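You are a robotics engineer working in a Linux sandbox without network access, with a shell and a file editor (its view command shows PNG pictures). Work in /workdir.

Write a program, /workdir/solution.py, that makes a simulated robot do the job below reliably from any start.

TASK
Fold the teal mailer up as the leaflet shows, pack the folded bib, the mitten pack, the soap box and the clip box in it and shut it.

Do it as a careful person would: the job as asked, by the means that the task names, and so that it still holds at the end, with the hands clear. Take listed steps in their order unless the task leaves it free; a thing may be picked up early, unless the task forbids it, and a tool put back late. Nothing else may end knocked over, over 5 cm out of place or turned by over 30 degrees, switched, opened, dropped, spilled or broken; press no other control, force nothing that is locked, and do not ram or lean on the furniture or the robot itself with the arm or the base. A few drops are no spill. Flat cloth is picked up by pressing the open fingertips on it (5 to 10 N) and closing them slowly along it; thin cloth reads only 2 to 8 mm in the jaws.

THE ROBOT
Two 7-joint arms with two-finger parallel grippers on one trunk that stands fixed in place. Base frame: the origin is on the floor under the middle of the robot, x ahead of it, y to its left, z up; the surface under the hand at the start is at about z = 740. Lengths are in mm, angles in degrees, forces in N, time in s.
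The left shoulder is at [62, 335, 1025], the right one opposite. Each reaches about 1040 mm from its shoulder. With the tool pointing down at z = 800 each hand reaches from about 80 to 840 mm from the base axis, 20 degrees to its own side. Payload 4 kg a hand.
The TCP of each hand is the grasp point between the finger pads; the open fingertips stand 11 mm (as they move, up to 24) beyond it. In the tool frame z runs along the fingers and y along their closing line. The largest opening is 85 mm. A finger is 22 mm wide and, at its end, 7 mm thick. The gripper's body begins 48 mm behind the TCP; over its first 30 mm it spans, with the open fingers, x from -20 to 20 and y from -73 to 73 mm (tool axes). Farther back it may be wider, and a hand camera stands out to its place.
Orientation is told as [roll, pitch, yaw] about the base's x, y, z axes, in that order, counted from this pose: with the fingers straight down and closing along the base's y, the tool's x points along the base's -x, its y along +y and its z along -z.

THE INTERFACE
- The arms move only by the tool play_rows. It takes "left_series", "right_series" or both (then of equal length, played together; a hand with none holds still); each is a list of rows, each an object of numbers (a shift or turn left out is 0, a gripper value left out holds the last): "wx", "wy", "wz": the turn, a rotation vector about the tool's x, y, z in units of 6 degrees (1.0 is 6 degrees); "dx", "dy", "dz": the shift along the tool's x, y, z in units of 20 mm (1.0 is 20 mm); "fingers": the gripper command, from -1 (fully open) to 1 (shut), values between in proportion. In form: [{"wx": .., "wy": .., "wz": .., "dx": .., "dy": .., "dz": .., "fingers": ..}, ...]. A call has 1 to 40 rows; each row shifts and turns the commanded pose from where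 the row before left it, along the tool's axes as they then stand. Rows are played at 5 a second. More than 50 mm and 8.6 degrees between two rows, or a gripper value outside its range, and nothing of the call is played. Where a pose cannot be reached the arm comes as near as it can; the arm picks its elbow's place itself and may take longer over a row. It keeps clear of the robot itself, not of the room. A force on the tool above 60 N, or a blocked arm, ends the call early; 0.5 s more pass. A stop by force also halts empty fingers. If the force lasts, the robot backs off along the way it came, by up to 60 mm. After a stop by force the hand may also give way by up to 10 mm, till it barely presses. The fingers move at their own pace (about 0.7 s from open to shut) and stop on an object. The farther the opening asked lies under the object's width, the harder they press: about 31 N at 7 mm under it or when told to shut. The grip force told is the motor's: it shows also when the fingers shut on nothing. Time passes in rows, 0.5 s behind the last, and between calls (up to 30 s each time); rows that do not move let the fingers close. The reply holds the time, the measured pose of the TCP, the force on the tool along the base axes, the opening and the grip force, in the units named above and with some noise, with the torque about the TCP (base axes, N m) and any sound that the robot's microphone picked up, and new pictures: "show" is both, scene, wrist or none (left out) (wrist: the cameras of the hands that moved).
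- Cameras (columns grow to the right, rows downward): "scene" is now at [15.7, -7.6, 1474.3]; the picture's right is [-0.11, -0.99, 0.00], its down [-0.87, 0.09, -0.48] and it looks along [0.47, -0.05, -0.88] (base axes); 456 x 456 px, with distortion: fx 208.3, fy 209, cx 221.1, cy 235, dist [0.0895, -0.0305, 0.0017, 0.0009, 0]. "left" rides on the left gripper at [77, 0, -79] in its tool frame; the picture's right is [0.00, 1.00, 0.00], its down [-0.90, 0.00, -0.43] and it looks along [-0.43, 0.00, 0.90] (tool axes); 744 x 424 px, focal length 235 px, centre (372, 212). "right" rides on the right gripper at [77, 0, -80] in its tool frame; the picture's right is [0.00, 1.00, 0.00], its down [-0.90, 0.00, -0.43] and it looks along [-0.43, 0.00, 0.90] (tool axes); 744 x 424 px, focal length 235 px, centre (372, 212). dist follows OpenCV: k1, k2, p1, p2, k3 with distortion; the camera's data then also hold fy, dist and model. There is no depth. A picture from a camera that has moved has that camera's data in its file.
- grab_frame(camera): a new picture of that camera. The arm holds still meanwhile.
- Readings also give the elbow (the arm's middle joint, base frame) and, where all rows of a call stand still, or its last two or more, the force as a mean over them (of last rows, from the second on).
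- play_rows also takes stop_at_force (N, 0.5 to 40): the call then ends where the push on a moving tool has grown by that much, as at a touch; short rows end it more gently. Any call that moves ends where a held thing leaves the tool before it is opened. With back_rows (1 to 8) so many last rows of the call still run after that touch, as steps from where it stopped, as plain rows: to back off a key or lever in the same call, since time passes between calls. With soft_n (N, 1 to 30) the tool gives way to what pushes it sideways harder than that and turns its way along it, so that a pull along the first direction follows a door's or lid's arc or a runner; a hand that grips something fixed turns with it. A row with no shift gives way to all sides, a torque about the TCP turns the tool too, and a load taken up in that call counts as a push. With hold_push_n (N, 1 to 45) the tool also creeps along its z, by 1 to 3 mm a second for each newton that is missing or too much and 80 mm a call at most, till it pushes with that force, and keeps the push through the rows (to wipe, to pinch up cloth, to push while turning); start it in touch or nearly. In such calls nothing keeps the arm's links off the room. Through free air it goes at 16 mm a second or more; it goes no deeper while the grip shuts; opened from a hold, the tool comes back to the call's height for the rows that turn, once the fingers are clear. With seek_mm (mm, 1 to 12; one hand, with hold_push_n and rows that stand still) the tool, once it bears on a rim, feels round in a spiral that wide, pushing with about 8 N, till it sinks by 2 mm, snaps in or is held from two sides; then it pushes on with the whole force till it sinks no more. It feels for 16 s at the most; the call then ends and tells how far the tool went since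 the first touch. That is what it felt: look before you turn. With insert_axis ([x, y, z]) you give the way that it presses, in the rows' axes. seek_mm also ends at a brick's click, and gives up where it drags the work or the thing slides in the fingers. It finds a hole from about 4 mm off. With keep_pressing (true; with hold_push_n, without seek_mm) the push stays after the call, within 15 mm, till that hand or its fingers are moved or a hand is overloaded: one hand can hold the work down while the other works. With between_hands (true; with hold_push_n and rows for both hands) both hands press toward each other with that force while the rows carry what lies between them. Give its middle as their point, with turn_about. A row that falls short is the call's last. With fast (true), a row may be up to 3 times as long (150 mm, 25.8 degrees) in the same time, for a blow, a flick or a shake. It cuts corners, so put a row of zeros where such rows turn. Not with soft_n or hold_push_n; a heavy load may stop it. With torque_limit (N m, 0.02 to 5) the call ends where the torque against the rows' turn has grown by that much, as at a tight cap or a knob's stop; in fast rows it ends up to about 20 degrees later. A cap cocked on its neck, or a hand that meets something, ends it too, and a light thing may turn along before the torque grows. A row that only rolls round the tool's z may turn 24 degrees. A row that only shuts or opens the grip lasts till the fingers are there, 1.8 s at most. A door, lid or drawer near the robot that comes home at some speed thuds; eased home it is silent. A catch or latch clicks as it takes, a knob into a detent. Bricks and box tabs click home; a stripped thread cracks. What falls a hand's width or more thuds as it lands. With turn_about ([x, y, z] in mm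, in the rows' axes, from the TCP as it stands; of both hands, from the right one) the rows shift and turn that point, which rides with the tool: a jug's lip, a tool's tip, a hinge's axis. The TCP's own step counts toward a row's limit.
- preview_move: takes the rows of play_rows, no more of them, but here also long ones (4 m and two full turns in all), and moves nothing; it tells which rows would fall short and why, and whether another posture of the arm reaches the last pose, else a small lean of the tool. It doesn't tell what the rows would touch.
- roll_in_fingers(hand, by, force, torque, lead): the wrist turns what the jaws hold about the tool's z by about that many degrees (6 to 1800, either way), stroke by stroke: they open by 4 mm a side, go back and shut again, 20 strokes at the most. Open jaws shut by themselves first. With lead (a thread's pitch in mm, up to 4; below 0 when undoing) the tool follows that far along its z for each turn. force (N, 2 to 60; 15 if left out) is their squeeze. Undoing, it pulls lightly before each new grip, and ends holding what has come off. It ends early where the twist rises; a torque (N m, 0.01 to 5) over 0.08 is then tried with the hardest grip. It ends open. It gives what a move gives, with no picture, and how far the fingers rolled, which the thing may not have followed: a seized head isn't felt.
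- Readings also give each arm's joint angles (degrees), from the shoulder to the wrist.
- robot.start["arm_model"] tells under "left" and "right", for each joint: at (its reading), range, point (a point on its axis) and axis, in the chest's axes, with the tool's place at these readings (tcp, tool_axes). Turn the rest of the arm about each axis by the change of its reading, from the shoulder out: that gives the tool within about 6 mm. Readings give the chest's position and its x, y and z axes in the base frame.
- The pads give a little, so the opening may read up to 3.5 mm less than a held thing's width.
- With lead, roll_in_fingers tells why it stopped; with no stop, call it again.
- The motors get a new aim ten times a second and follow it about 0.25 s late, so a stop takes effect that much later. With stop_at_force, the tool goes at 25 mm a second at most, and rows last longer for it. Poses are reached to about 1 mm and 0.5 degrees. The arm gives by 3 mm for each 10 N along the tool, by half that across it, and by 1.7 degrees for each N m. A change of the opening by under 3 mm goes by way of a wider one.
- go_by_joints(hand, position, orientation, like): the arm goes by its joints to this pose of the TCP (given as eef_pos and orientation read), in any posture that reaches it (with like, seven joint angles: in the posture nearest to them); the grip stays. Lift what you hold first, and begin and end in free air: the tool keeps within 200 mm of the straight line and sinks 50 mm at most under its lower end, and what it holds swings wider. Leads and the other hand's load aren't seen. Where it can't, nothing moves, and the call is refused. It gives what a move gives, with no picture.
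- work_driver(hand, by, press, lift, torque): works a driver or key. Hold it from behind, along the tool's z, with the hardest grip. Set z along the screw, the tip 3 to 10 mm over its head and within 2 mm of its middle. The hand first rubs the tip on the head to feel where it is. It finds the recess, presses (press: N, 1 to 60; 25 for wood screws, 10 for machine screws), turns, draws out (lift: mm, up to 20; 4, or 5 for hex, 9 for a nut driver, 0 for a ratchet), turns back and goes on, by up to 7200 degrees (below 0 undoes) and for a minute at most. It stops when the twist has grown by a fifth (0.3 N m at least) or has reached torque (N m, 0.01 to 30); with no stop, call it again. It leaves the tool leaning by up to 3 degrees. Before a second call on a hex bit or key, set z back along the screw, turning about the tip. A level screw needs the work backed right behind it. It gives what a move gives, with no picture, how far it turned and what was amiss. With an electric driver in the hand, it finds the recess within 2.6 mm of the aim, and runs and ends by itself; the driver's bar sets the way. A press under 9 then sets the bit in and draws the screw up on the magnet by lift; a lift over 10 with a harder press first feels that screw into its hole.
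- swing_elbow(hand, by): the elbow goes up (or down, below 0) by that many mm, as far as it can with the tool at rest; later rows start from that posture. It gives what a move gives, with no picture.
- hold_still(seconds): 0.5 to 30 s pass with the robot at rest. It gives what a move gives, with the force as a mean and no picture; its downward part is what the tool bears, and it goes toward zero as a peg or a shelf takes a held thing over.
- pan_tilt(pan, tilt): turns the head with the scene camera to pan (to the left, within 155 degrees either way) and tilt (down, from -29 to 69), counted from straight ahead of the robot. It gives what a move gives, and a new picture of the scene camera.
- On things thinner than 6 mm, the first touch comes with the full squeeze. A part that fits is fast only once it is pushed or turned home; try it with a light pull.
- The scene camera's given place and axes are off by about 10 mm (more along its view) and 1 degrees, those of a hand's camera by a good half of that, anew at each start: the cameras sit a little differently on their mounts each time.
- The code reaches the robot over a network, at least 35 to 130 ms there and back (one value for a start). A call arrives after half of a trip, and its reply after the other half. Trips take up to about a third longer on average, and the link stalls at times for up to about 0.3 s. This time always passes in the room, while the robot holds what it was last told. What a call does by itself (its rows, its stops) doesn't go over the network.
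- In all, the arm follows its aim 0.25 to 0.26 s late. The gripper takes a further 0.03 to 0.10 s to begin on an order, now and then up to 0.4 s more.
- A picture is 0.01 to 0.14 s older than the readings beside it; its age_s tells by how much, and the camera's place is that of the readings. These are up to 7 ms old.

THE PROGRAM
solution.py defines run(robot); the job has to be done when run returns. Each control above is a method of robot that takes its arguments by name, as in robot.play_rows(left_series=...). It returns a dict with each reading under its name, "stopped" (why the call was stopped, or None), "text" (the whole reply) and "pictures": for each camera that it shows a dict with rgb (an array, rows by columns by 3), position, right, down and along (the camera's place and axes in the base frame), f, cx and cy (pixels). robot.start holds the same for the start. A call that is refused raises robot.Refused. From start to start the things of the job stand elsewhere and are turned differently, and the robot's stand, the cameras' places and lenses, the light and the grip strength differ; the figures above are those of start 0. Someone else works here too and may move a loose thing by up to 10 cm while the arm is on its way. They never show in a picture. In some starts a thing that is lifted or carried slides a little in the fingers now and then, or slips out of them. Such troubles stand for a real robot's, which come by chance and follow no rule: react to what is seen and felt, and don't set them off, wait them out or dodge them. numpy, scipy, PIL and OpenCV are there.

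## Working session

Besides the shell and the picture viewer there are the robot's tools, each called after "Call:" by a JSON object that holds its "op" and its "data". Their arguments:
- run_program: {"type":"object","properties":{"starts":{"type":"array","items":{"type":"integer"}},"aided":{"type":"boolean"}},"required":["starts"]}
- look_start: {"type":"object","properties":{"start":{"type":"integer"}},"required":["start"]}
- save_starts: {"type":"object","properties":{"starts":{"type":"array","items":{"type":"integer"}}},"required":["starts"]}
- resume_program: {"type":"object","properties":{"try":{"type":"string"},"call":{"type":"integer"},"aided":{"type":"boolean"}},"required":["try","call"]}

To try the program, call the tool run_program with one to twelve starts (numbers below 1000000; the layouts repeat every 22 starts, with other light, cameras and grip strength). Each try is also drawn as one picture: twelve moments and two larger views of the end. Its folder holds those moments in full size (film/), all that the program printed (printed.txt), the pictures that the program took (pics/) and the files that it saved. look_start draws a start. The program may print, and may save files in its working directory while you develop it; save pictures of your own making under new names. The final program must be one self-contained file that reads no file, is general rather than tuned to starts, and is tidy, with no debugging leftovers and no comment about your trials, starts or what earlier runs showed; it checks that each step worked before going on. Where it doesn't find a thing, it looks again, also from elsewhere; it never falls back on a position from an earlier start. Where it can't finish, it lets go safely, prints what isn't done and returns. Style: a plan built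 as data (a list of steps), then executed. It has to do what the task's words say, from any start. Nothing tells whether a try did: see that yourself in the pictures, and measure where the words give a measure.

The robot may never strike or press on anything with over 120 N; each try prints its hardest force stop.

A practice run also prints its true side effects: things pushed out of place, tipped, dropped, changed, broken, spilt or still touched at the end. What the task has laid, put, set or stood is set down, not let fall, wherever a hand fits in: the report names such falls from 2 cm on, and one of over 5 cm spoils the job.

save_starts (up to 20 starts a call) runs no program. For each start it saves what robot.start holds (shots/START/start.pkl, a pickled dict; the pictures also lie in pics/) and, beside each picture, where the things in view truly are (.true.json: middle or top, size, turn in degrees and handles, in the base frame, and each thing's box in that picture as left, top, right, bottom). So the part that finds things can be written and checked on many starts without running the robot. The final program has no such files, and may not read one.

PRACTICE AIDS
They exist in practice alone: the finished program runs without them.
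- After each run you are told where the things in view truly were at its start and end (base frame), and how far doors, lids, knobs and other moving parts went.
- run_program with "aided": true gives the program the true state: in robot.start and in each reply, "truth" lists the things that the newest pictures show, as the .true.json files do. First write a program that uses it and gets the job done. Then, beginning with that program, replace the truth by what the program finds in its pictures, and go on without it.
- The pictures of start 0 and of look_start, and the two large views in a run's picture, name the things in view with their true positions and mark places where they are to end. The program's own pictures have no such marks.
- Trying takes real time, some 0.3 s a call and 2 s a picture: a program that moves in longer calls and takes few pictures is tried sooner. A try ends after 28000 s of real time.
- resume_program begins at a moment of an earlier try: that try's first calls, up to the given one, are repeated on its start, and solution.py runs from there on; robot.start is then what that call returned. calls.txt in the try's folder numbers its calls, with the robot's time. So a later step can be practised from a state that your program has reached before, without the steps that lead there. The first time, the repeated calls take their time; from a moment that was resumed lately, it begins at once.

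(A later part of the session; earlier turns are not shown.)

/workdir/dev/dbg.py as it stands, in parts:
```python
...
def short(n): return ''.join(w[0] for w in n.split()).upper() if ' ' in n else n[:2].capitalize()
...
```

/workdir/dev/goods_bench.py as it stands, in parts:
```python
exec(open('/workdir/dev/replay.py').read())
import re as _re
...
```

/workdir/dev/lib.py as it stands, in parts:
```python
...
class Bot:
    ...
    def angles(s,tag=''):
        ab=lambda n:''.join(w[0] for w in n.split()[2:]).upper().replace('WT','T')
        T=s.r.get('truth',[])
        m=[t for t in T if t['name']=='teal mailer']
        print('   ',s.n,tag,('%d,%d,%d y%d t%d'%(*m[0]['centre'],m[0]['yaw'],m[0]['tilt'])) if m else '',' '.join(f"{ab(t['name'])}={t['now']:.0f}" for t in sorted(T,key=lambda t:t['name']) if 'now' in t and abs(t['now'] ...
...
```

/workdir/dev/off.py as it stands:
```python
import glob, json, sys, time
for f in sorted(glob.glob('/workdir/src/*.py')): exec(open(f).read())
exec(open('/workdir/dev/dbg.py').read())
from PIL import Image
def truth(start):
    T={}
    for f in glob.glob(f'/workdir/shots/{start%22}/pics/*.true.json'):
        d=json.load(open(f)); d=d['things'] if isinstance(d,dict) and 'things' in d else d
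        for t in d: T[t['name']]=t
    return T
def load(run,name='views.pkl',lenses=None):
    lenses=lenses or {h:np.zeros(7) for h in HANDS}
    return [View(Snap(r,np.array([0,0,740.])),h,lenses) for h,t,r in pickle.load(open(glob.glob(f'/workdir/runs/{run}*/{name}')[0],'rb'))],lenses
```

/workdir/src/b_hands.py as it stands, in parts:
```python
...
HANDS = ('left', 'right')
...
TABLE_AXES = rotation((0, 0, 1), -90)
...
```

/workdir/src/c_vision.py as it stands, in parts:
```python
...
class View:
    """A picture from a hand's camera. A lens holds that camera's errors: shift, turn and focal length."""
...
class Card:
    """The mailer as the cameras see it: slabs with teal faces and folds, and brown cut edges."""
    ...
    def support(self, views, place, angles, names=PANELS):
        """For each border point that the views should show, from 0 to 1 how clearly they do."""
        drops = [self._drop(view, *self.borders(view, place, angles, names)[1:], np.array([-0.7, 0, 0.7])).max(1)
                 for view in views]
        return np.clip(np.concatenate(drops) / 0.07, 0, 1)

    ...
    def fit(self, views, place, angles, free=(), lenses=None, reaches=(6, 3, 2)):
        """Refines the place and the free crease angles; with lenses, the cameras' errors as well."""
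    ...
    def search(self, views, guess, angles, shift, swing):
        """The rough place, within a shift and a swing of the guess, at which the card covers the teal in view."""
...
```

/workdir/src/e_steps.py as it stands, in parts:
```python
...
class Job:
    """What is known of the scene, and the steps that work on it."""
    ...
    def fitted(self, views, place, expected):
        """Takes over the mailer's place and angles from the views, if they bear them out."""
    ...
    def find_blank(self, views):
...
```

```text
truly, at the end (base frame, mm): teal mailer middle [514.0, -5.0, 741.0], turned -91.0 degrees; folded bib middle [521.0, 54.0, 751.0], turned 176.0 degrees; teal mailer inside top [518.0, -5.0, 743.0], turned -91.0 degrees; mitten pack middle [527.0, -66.0, 751.0], turned -176.0 degrees; soap box middle [542.0, -5.0, 752.0], turned -89.0 degrees; clip box middle [495.0, -5.0, 751.0], turned 89.0 degrees; teal mailer right wall top middle [513.0, -105.0, 805.0], turned to 88.9 degrees (shut 90.0, open 0.0); teal mailer left wall top middle [515.0, 95.0, 804.0], turned to 90.5 degrees (shut 90.0, open 0.0); teal mailer right outer wall middle [513.0, -109.0, 773.0], turned to 89.6 degrees (shut 90.0, open 0.0); teal mailer left outer wall middle [515.0, 98.0, 773.0], turned to 89.6 degrees (shut 90.0, open 0.0); teal mailer right inner wall middle [513.0, -101.0, 774.0], turned to 90.5 degrees (shut 90.0, open 0.0); teal mailer right lid wing middle [513.0, -95.0, 779.0], turned to 95.2 degrees (shut 90.0, open 0.0); teal mailer right front ear middle [478.0, -105.0, 773.0], turned to 89.5 degrees (shut 90.0, open 0.0); teal mailer left lid wing middle [515.0, 85.0, 779.0], turned to 94.9 degrees (shut 90.0, open 0.0); teal mailer left inner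 wall middle [515.0, 91.0, 773.0], turned to 88.9 degrees (shut 90.0, open 0.0); teal mailer lid middle [514.0, -5.0, 802.0], turned to 90.9 degrees (shut 90.0, open 0.0)
truly, parts that move: teal mailer right wall top turns from 90 (shut) to 0 (open) degrees: 0 at the start, 0 to 99.1 on the way, 88.9 at the end; teal mailer right inner wall turns from 90 (shut) to 0 (open) degrees: 0 at the start, 0 to 109.2 on the way, 90.5 at the end; teal mailer right front ear turns from 90 (shut) to 0 (open) degrees: -0 at the start, -0 to 152.3 on the way, 89.5 at the end; teal mailer right outer wall turns from 90 (shut) to 0 (open) degrees: -0 at the start, -0 to 90.2 on the way, 89.6 at the end; teal mailer left inner wall turns from 90 (shut) to 0 (open) degrees: 0 at the start, 0 to 109.3 on the way, 88.9 at the end; teal mailer left wall top turns from 90 (shut) to 0 (open) degrees: 0 at the start, -0.5 to 99.3 on the way, 90.5 at the end; teal mailer left front ear turns from 90 (shut) to 0 (open) degrees: -0 at the start, -0 to 152 on the way, 89.6 at the end; teal mailer left outer wall turns from 90 (shut) to 0 (open) degrees: -0 at the start, -0 to 90.4 on the way, 89.6 at the end
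The mailer is folded, packed and shut.

start 48: the program ran to its end; ended at 1615 s after 482 calls; force stops 0; side effects: none; picture: runs/068_start48/film.png
truly, at the start (base frame, mm): teal mailer middle [521.0, 4.0, 741.0], turned -104.0 degrees; folded bib middle [800.0, 197.0, 748.0], turned 98.0 degrees; teal mailer inside top [524.0, 3.0, 743.0], turned -104.0 degrees; mitten pack middle [625.0, 332.0, 748.0], turned -22.0 degrees; soap box middle [503.0, -457.0, 749.0], turned -31.0 degrees; clip box middle [572.0, -364.0, 748.0], turned 160.0 degrees; teal mailer left front ear middle [464.0, 149.0, 741.0], turned to -0.0 degrees (shut 90.0, open 0.0); teal mailer front wall middle [432.0, 27.0, 741.0], turned to 0.0 degrees (shut 90.0, open 0.0); teal mailer right inner wall middle [470.0, -194.0, 741.0], turned to 0.0 degrees (shut 90.0, open 0.0); teal mailer left outer wall middle [554.0, 134.0, 741.0], turned to -0.0 degrees (shut 90.0, open 0.0); teal mailer right wall top middle [478.0, -161.0, 741.0], turned to 0.0 degrees (shut 90.0, open 0.0); teal mailer left wall top middle [563.0, 168.0, 741.0], turned to 0.0 degrees (shut 90.0, open 0.0); teal mailer left inner wall middle [572.0, 201.0, 741.0], turned to 0.0 degrees (shut 90.0, open 0.0); teal mailer right outer wall middle [487.0, -127.0, 741.0], turned to -0.0 degrees (shut 90.0, open 0.0); teal mailer right back ear middle [577.0, -142.0, 741.0], turned to 0.0 degrees (shut 90.0, open 0.0); teal mailer left back ear middle [640.0, 104.0, 741.0], turned to 0.0 degrees (shut 90.0, open 0.0)
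truly, at the end (base frame, mm): teal mailer middle [518.0, -8.0, 741.0], turned -91.0 degrees; folded bib middle [527.0, 51.0, 751.0], turned 176.0 degrees; teal mailer inside top [522.0, -8.0, 743.0], turned -91.0 degrees; mitten pack middle [523.0, -71.0, 751.0], turned -177.0 degrees; soap box middle [547.0, -9.0, 752.0], turned 89.0 degrees; clip box middle [496.0, -7.0, 751.0], turned -94.0 degrees; teal mailer left wall top middle [519.0, 92.0, 804.0], turned to 91.5 degrees (shut 90.0, open 0.0); teal mailer right wall top middle [517.0, -108.0, 805.0], turned to 89.2 degrees (shut 90.0, open 0.0); teal mailer left outer wall middle [519.0, 95.0, 773.0], turned to 89.6 degrees (shut 90.0, open 0.0); teal mailer right outer wall middle [517.0, -112.0, 773.0], turned to 89.6 degrees (shut 90.0, open 0.0); teal mailer left lid wing middle [519.0, 82.0, 779.0], turned to 95.5 degrees (shut 90.0, open 0.0); teal mailer right lid wing middle [518.0, -98.0, 779.0], turned to 94.5 degrees (shut 90.0, open 0.0); teal mailer right inner wall middle [517.0, -104.0, 774.0], turned to 90.1 degrees (shut 90.0, open 0.0); teal mailer right front ear middle [483.0, -108.0, 773.0], turned to 89.5 degrees (shut 90.0, open 0.0); teal mailer lid middle [518.0, -8.0, 802.0], turned to 90.9 degrees (shut 90.0, open 0.0); teal mailer tuck flap middle [460.0, -8.0, 772.0], turned to 88.7 degrees (shut 90.0, open 0.0)
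truly, parts that move: teal mailer left front ear turns from 90 (shut) to 0 (open) degrees: -0 at the start, -0 to 151.9 on the way, 89.5 at the end; teal mailer front wall turns from 90 (shut) to 0 (open) degrees: 0 at the start, 0 to 89.7 on the way, 87.8 at the end; teal mailer right inner wall turns from 90 (shut) to 0 (open) degrees: 0 at the start, 0 to 109.5 on the way, 90.1 at the end; teal mailer left outer wall turns from 90 (shut) to 0 (open) degrees: -0 at the start, -1 to 90.4 on the way, 89.6 at the end; teal mailer right wall top turns from 90 (shut) to 0 (open) degrees: 0 at the start, -0.1 to 99.4 on the way, 89.2 at the end; teal mailer left wall top turns from 90 (shut) to 0 (open) degrees: 0 at the start, -0.5 to 99.4 on the way, 91.5 at the end; teal mailer left inner wall turns from 90 (shut) to 0 (open) degrees: 0 at the start, 0 to 109.9 on the way, 87.9 at the end; teal mailer right outer wall turns from 90 (shut) to 0 (open) degrees: -0 at the start, -0 to 90.3 on the way, 89.6 at the end
The mailer is folded, packed and shut.
```

```bash
cd /workdir; ls runs/068_start53/pics | tail -24 | tr '\n' ' '; echo; ls runs/068_start63/pics | grep png | tail -14 | tr '\n' ' '; echo; cat runs/068_start53/pics/$(ls runs/068_start53/pics | grep json | tail -1); tail -62 runs/068_start63/calls.txt | cut -c1-200
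```

```text
040_right.json 040_right.png 065_left.json 065_left.png 077_right.json 077_right.png 080_right.json 080_right.png 084_left.json 084_left.png 086_left.json 086_left.png 089_left.json 089_left.png 092_left.json 092_left.png 095_right.json 095_right.png 098_right.json 098_right.png 100_right.json 100_right.png 103_right.json 103_right.png 
115_right.png 127_right.png 150_left.png 162_left.png 175_right.png 187_right.png 198_right.png 209_right.png 222_left.png 233_left.png 240_left.png 258_left.png 274_left.png 290_left.png 
{"position": [428.7, -93.9, 980.0], "right": [-0.0, 1.0, 0.0007], "down": [0.9029, -0.0003, 0.4296], "along": [0.4296, 0.0007, -0.9029], "f": 235.2, "cx": 372.0, "cy": 212.0, "age_s": 0.109}192 778.6 s go_by_joints
193 778.7 s grab_frame
194 786.0 s play_rows
195 790.6 s go_by_joints
196 796.5 s play_rows
197 797.5 s play_rows
198 799.1 s play_rows
199 803.9 s go_by_joints
200 804.0 s grab_frame
201 809.0 s play_rows
202 811.4 s go_by_joints
203 820.1 s play_rows
204 822.0 s play_rows
205 825.1 s play_rows
206 826.3 s play_rows
207 827.3 s play_rows
208 828.5 s play_rows
209 830.9 s play_rows
210 835.3 s play_rows
211 836.2 s play_rows
212 839.1 s play_rows
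213 840.3 s play_rows
214 842.3 s play_rows
215 844.4 s play_rows
216 846.7 s go_by_joints
217 846.7 s grab_frame
218 850.4 s go_by_joints
219 859.0 s play_rows
220 860.7 s play_rows
221 863.9 s play_rows
222 864.9 s play_rows
223 866.1 s play_rows
224 868.6 s play_rows
225 873.4 s play_rows
226 874.2 s play_rows
227 877.3 s play_rows
228 878.5 s play_rows
229 880.3 s play_rows
230 882.6 s play_rows
231 884.8 s go_by_joints
232 884.9 s grab_frame
233 888.5 s go_by_joints
234 897.2 s play_rows
235 898.4 s play_rows
236 901.6 s play_rows
237 902.6 s play_rows
238 903.8 s play_rows
239 906.2 s play_rows
240 910.7 s play_rows
241 911.5 s play_rows
242 914.5 s play_rows
243 915.7 s play_rows
244 917.7 s play_rows
245 919.3 s play_rows
246 921.4 s go_by_joints
247 921.5 s grab_frame
248 923.2 s play_rows
249 925.6 s play_rows
250 929.7 s go_by_joints
251 931.7 s play_rows
252 933.1 s play_rows
253 944.8 s go_by_joints
```

```bash
cd /workdir; python - <<'E'
from PIL import Image
import glob
fs=sorted(glob.glob('runs/068_start53/pics/*.png'))[-9:]
W=Image.new('RGB',(744*2,424*2))
for i,f in enumerate(fs): W.paste(Image.open(f).resize((496,283)),(496*(i%3),283*(i//3)))
W.save('/tmp/w.png')
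fs=sorted(glob.glob('runs/068_start63/pics/*.png'))[-6:]
W=Image.new('RGB',(520*3,440*2))
for i,f in enumerate(fs): W.paste(Image.open(f).crop((320,80,580,300) if 'left' in f else (164,80,424,300)).resize((520,440),Image.BICUBIC),(520*(i%3),440*(i//3)))
W.save('/tmp/w2.png')
E
```

```text
(no output)
```

View /tmp/w.png

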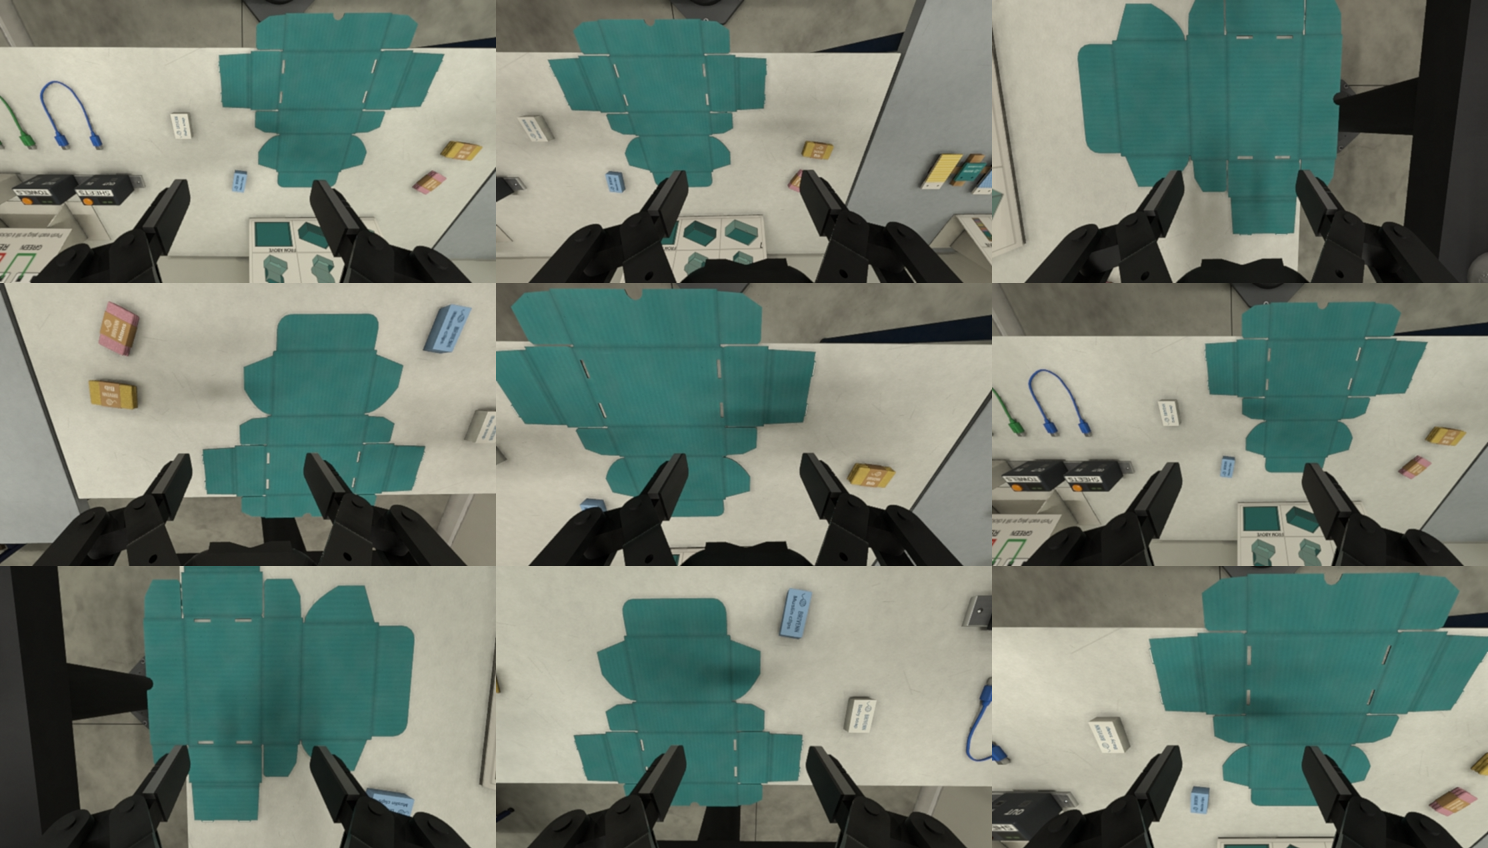

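View /tmp/w2.png

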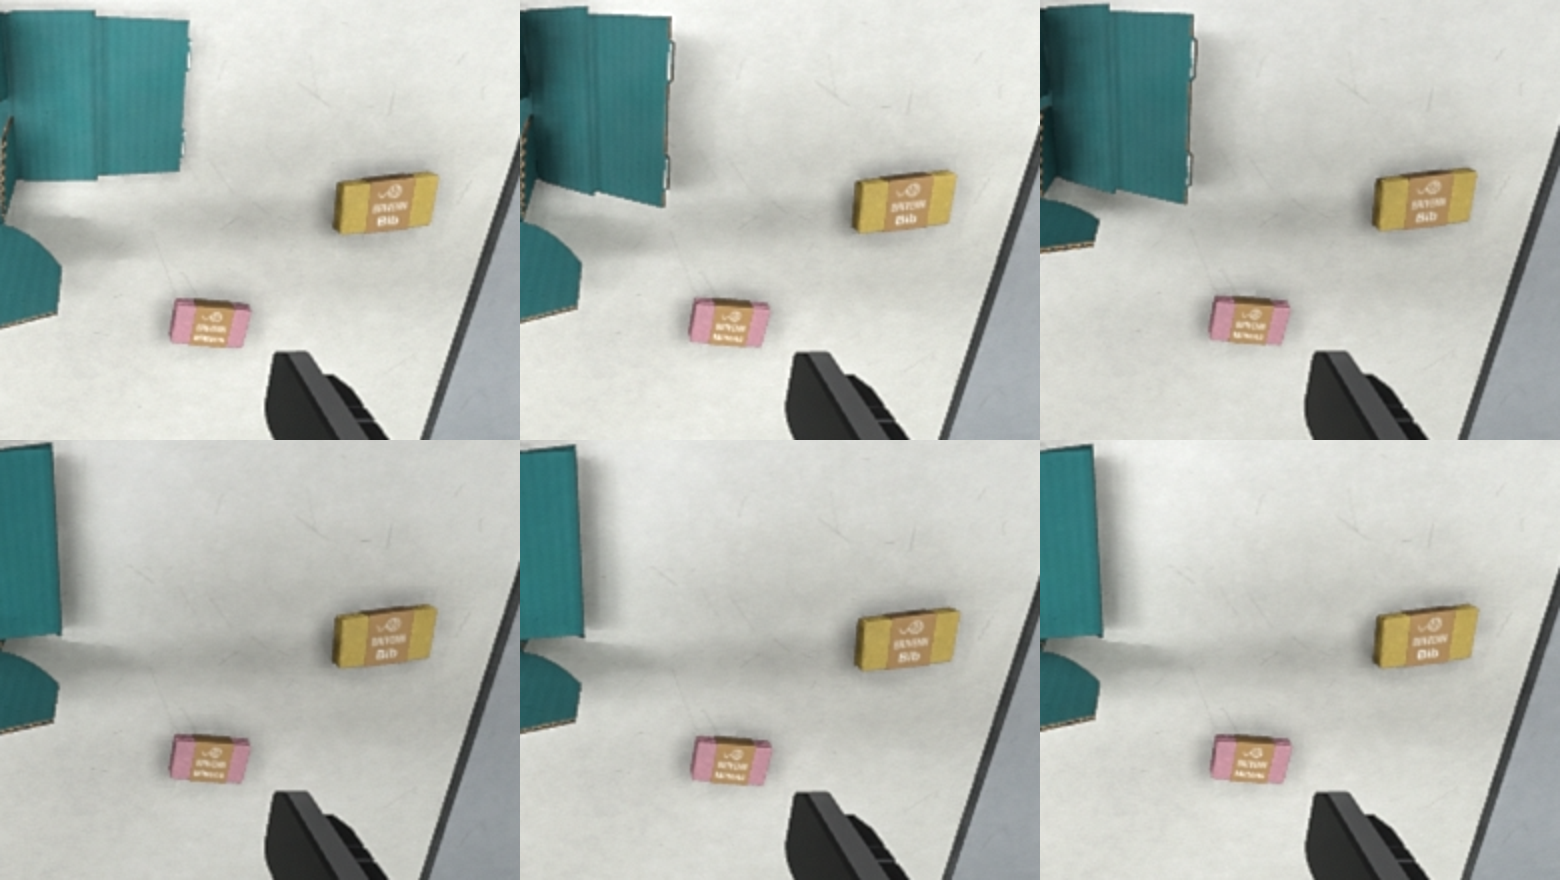

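```bash
cd /workdir; cat > dev/pics.py <<'E'
exec(open('/workdir/dev/replay.py').read())
class PicBody:
    origin=np.array([0,0,740.])
    def __init__(s,f):
        s.hand='left' if 'left' in f else 'right'; s.p=json.load(open(f.replace('.png','.json'))); s.p['rgb']=np.array(Image.open(f).convert('RGB'))
    def call(s,*a,**k): return {'pictures':{s.hand:s.p}}
    def width(s,h): return 85
    def pose(s,h):
        if h!=s.hand: return np.array([0,-2000,2000.]),np.eye(3)
        C=np.column_stack([s.p[k] for k in ('right','down','along')]); L=np.array([[0,1,0],[-.903,0,-.43],[-.43,0,.903]]).T
        R=TABLE_AXES.T@C@L.T
        return (np.array(s.p['position'])-s.origin)@TABLE_AXES-R@[77,0,-90],R
def picviews(run,lenses):
    fs=[f for f in sorted(glob.glob(f'/workdir/runs/{run}/pics/*.png')) if not f.split('/')[-1].startswith('000')]
    return {int(f.split('/')[-1][:3]):View(PicBody(f),'left' if 'left' in f else 'right',lenses) for f in fs}
def blankjob():
    job=Job.__new__(Job); job.card=Card(); job.angles={}; job.locked=set(); job.lenses={h:np.zeros(7) for h in HANDS}; job.goods={}; return job
E
cat > /tmp/a.py <<'E'
exec(open('/workdir/dev/pics.py').read())
job=blankjob(); V=picviews('068_start53',job.lenses); print(list(V))
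vs=list(V.values()); print(job.find_blank(vs[:4]),job.place,job.lenses)
job.place=np.array([-14,487,0.]); print(job.fitted([vs[-9]],job.place,{}),job.place)
L0={h:l.copy() for h,l in job.lenses.items()}
views=vs[-8:]
print([round(float(job.card.support([v],job.place,{}).mean()),2) for v in views])
for reaches in ((6,3,2,1.5),(10,6,3,2,1.5)):
    job.lenses.update({h:l.copy() for h,l in L0.items()})
    p,_=job.card.fit(views,job.place,{},lenses=job.lenses,reaches=reaches)
    print(p,job.lenses,[round(float(job.card.support([v],p,{}).mean()),2) for v in views])
fs=sorted(glob.glob('runs/068_start63/pics/*.png'))[-6:]
W=Image.new('RGB',(520*3,440*2))
for i,f in enumerate(fs): W.paste(Image.open(f).crop((130,40,390,260)).resize((520,440),Image.BICUBIC),(520*(i%3),440*(i//3)))
W.save('/tmp/w2.png')
E
python /tmp/a.py; cut -c1-100 runs/068_start53/calls.txt | tail -50 | awk '{printf "%s:%s:%s ", $1,$2,substr($4,1,4)}'
```

```text
[3, 5, 9, 10, 17, 29, 40, 65, 77, 80, 84, 86, 89, 92, 95, 98, 100, 103]
True [-116.7  572.5   14.4] {'left': array([12.9,  5.6,  5.8,  0.5,  0.7,  0.1, -2.8]), 'right': array([11.5, -3.2, -0.2,  0.4, -0.2, -0.2,  0.6])}
True [-27.2 485.5   0.5]
[0.92, 0.04, 0.32, 0.56, 0.95, 0.05, 0.28, 0.93]
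[-17.8 486.4   0.5] {'left': array([ 2.7,  1.3, -1.5,  0. ,  0.7, -0. , -0.7]), 'right': array([ 2. , -2.5,  5.7,  0.5, -0.1, -0.3, -0.7])} [0.98, 0.26, 0.49, 0.97, 0.98, 0.29, 0.51, 0.98]
[-13.4 486.4   0.5] {'left': array([-1.9,  1.5, -1.8,  0.1,  0.7, -0.1, -0.6]), 'right': array([-2.1, -2.4,  5.6,  0.6, -0.2, -0.3, -0.6])} [0.98, 0.99, 0.93, 0.97, 0.98, 0.99, 0.9, 0.98]
33:90.9:play 34:91.9:play 35:93.3:play 36:94.8:play 37:97.0:play 38:100.8:play 39:103.4:play 40:105.7:play 41:107.3:play 42:111.2:go_b 43:115.0:go_b 44:116.5:play 45:119.4:play 46:121.1:play 47:127.9:play 48:130.1:play 49:130.1:grab 50:133.8:go_b 51:134.8:play 52:137.4:go_b 53:139.0:play 54:141.7:play 55:143.5:play 56:146.7:play 57:147.7:play 58:150.0:play 59:150.0:grab 60:156.2:go_b 61:156.3:grab 62:161.7:go_b 63:165.8:go_b 64:165.8:grab 65:170.4:go_b 66:170.5:grab 67:176.6:go_b 68:176.7:grab 69:186.1:go_b 70:186.1:grab 71:189.6:go_b 72:194.3:go_b 73:194.4:grab 74:198.9:go_b 75:198.9:grab 76:205.1:go_b 77:205.2:grab 78:214.4:go_b 79:214.5:grab 80:218.6:go_b 81:237.9:play 82:239.1:play 
```

View /tmp/w2.png

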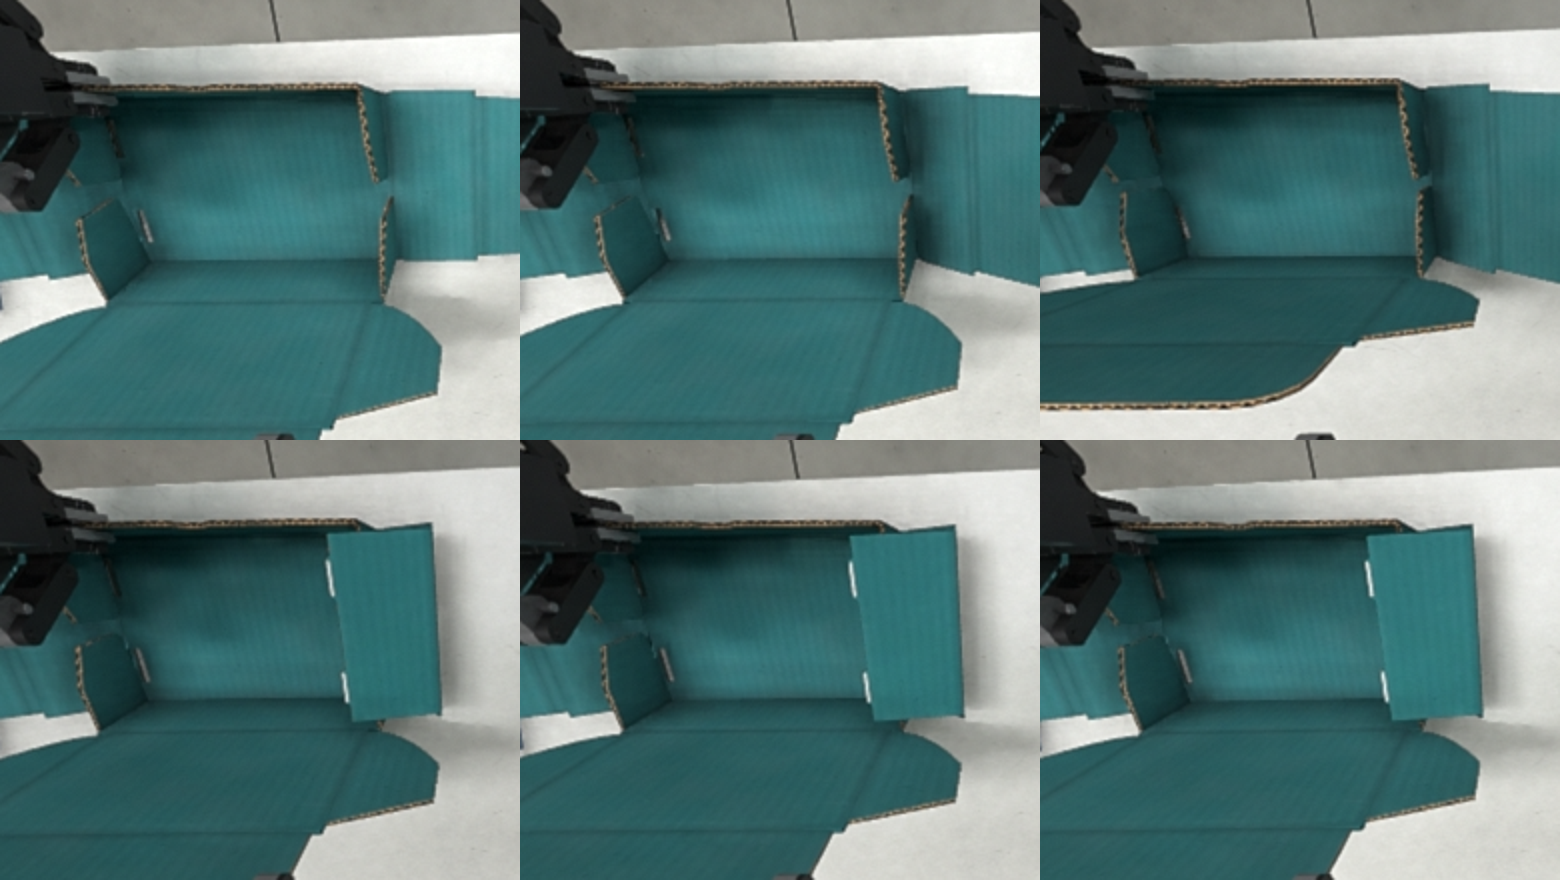

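```bash
cd /workdir; for r in runs/067_*; do awk '/STEP 13 /,/STEP 15 /' $r/log.txt | grep FIT | tail -2 | awk '{printf "%s %s%s%s ", $0~/Ba=/?"":"", "", "", ""; for(i=1;i<=NF;i++) if($i~/^(Ba|Fr|LBE|LFE)=/) printf "%s ", $i; printf "| "}'; awk '/STEP 14 /,/STEP 15 /' $r/log.txt | tail -13 | head -10 | awk '{match($0,/w[0-9.]+/); w=substr($0,RSTART,RLENGTH); match($0,/[-0-9.]+ *\] F/); z=substr($0,RSTART,RLENGTH-3); printf "%s/%s%s ", z, w, ($0~/click/)?"!":""}'; echo; done
```

```text
  Fr=90/90 Ba=74/74 LFE=92/91 LBE=88 |   Fr=89/90 Ba=92/91 LFE=93/91 LBE=89 | 11.6/w10.4! 14.3/w10.4 13.9/w9.6 13.8/w9.6 13.4/w9.6 85.5/w0.0 74.1/w0.0 65.5/w0.0 128.6/w0.0 286.1/w0.0 
  Fr=90/90 Ba=77/77 LFE=91/90 LBE=86 |   Fr=90/90 Ba=92/90 LFE=92/90 LBE=88 | 12.7/w29.6 10.7/w9.0 10.8/w9.0 10.8/w9.0 10.5/w9.0 86.7/w0.0 73.7/w0.0! 65.5/w0.0 130.7/w0.0 286.5/w0.0 
  Fr=90/89 Ba=78/79 LFE=92/90 LBE=86 |   Fr=90/89 Ba=88/88 LFE=92/90 LBE=88 | 15.4/w28.6 11.8/w11.6 11.6/w9.2 11.7/w9.2 10.8/w9.2 83.3/w0.0 72.6/w0.0 65.6/w0.0! 129.5/w0.0 287.8/w0.0 
  Fr=90/89 Ba=77/78 LFE=92/90 LBE=89 |   Fr=90/89 Ba=89/88 LFE=92/90 LBE=88 | 16.8/w28.5 13.5/w10.4 13.4/w9.3 13.4/w9.3 12.8/w9.3 84.8/w0.4 74. /w0.4 65.6/w0.4! 129. /w0.4 286.6/w0.4 
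  Fr=91/90 Ba=76/76 LFE=88/88 LBE=86 |   Fr=91/90 Ba=90/89 LFE=90/88 LBE=88 | 14.6/w28.3 12.4/w10.9 11.7/w9.2 11.7/w9.2 11. /w9.2 85. /w0.0 74. /w0.0 65.9/w0.0! 130. /w0.0 290.3/w0.0 
  Fr=90/89 Ba=79/79 LFE=92/91 LBE=86 |   Fr=90/89 Ba=91/90 LFE=92/91 LBE=87 | 15.9/w28.3 13. /w12.2 12.5/w9.1 12.5/w9.1 11.4/w9.1 85.4/w0.1 73.9/w0.1 65.2/w0.1! 129.9/w0.1 288. /w0.1 
  Fr=91/90 Ba=72/72 LFE=92/90 LBE=89 |   Fr=91/90 Ba=89/88 LFE=91/90 LBE=89 | 14.4/w29.2 12.1/w11.3 12.1/w9.1 12.1/w9.1 11.9/w9.1 83.7/w0.1 72.7/w0.1 65.7/w0.1! 130.2/w0.1 290. /w0.1 
  Fr=90/90 Ba=78/78 LFE=91/90 LBE=88 |   Fr=90/90 Ba=92/90 LFE=91/90 LBE=88 | 15.1/w28.4 13.5/w10.3 13.6/w9.2 13.6/w9.2 13.6/w9.2 84.2/w0.0 73.5/w0.0 65.6/w0.0! 130.4/w0.0 288.5/w0.0 
  Fr=89/89 Ba=77/77 LFE=90/90 LBE=84 |   Fr=89/89 Ba=92/91 LFE=91/90 LBE=84 | 16.7/w29.5 14.2/w12.9 13.9/w9.1 13.9/w9.1 12.7/w9.6 84.9/w0.1 73.7/w0.1 65.3/w0.1! 127.9/w0.1 287.8/w0.1 

  Fr=90/89 Ba=79/79 LFE=92/91 LBE=87 |   Fr=90/89 Ba=92/91 LFE=93/91 LBE=90 | 14.7/w28.9 13.2/w11.4 12.9/w9.0 12.9/w9.0 12.6/w9.0 83. /w0.0 72.8/w0.0 65.5/w0.0! 130.1/w0.0 288.4/w0.0 
  Fr=90/89 Ba=75/76 LFE=92/90 LBE=86 |   Fr=90/89 Ba=92/91 LFE=92/90 LBE=87 | 16.8/w28.9 13.4/w10.8 13.7/w9.5 13.7/w9.5 12. /w9.5 84.7/w0.0 73.6/w0.0 65.3/w0.0! 131. /w0.0 289.4/w0.0 
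```

```bash
cd /workdir; cat > /tmp/a.py <<'E'
exec(open('/workdir/dev/pics.py').read())
job=blankjob(); V=picviews('068_start63',job.lenses); K=list(V); print(K)
vs=list(V.values())
job.find_blank(vs[:4]); print(job.lenses)
i=[k for k in range(len(K)-8) if [v.hand for v in vs[k:k+8]]==['left']*4+['right']*4][-1]; print(K[i:i+8])
for h in HANDS: job.lenses[h][:]=0
g=job.card.search([vs[i]],np.array([-39,505,0.]),{},48,8)
p,_=job.card.fit(vs[i:i+8],g,{},lenses=job.lenses,reaches=(10,6,3,2,1.5)); print(p,job.lenses,job.card.support(vs[i:i+8],p,{}).mean())
base={'front':90,'back':78,'left back ear':88,'left front ear':90,'right back ear':90,'right front ear':90,'right outer':42,'left outer':42}
job.place=np.array([-39,533,3.])
for k in K[-5:]:
    job.angles=dict(base)
    if k>=K[-3]: job.angles.update({'left outer':51,'left top':38,'left inner':70})
    V[k].hidden[:150,:185]=True
    ok=job.fitted([V[k]],job.place,{'back':88}); ok=job.fitted([V[k]],job.place,{})
    print(k,ok,job.place,{short(n):round(float(a),1) for n,a in job.angles.items()},job.card.support([V[k]],job.place,job.angles).mean())
E
python /tmp/a.py; ls runs/068_start63/film
```

```text
[3, 4, 8, 9, 21, 32, 42, 52, 55, 59, 61, 64, 67, 71, 73, 76, 79, 89, 115, 127, 150, 162, 175, 187, 198, 209, 222, 233, 240, 258, 274, 290]
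{'left': array([ 1.3, -2.4, -0.1,  0.5, -0.1,  0.2, -0.5]), 'right': array([-4.1,  1.8, -0.5,  0.1,  0.1,  0.2, -1.5])}
[59, 61, 64, 67, 71, 73, 76, 79]
[-42.9 499.6  -0.3] {'left': array([ 3.1,  1.9,  0.3,  0.5, -0.1,  0.5, -0.2]), 'right': array([-0.5,  3.8, -0.7, -0. ,  0.2,  0.4, -0.8])} 0.9734231
233 True [-36.8 512.2  -1.8] {'Fr': 89.3, 'Ba': 77.0, 'LBE': 86.4, 'LFE': 91.4, 'RBE': 92.3, 'RFE': 90.0, 'RO': 44.4, 'LO': 42.9} 0.94324213
240 True [-37.2 511.9  -2. ] {'Fr': 89.5, 'Ba': 92.0, 'LBE': 89.4, 'LFE': 91.9, 'RBE': 91.7, 'RFE': 90.0, 'RO': 45.8, 'LO': 42.1} 0.92150646
258 True [-36.1 514.4  -1.7] {'Fr': 87.9, 'Ba': 83.9, 'LBE': 92.3, 'LFE': 92.1, 'RBE': 91.2, 'RFE': 90.0, 'RO': 34.8, 'LO': 52.1, 'LT': 41.5, 'LI': 69.7} 0.915084
274 True [-36.3 514.5  -1.7] {'Fr': 87.7, 'Ba': 84.5, 'LBE': 93.0, 'LFE': 93.7, 'RBE': 91.3, 'RFE': 90.0, 'RO': 34.4, 'LO': 52.4, 'LT': 42.9, 'LI': 72.2} 0.9158684
290 True [-36.6 515.2  -1.6] {'Fr': 87.4, 'Ba': 85.1, 'LBE': 91.9, 'LFE': 90.8, 'RBE': 91.0, 'RFE': 90.0, 'RO': 34.6, 'LO': 52.6, 'LT': 43.7, 'LI': 72.8} 0.9160189
00_0s.png
01_59s.png
02_86s.png
03_115s.png
04_152s.png
05_211s.png
06_281s.png
07_389s.png
08_490s.png
09_614s.png
10_772s.png
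11_945s.png
```

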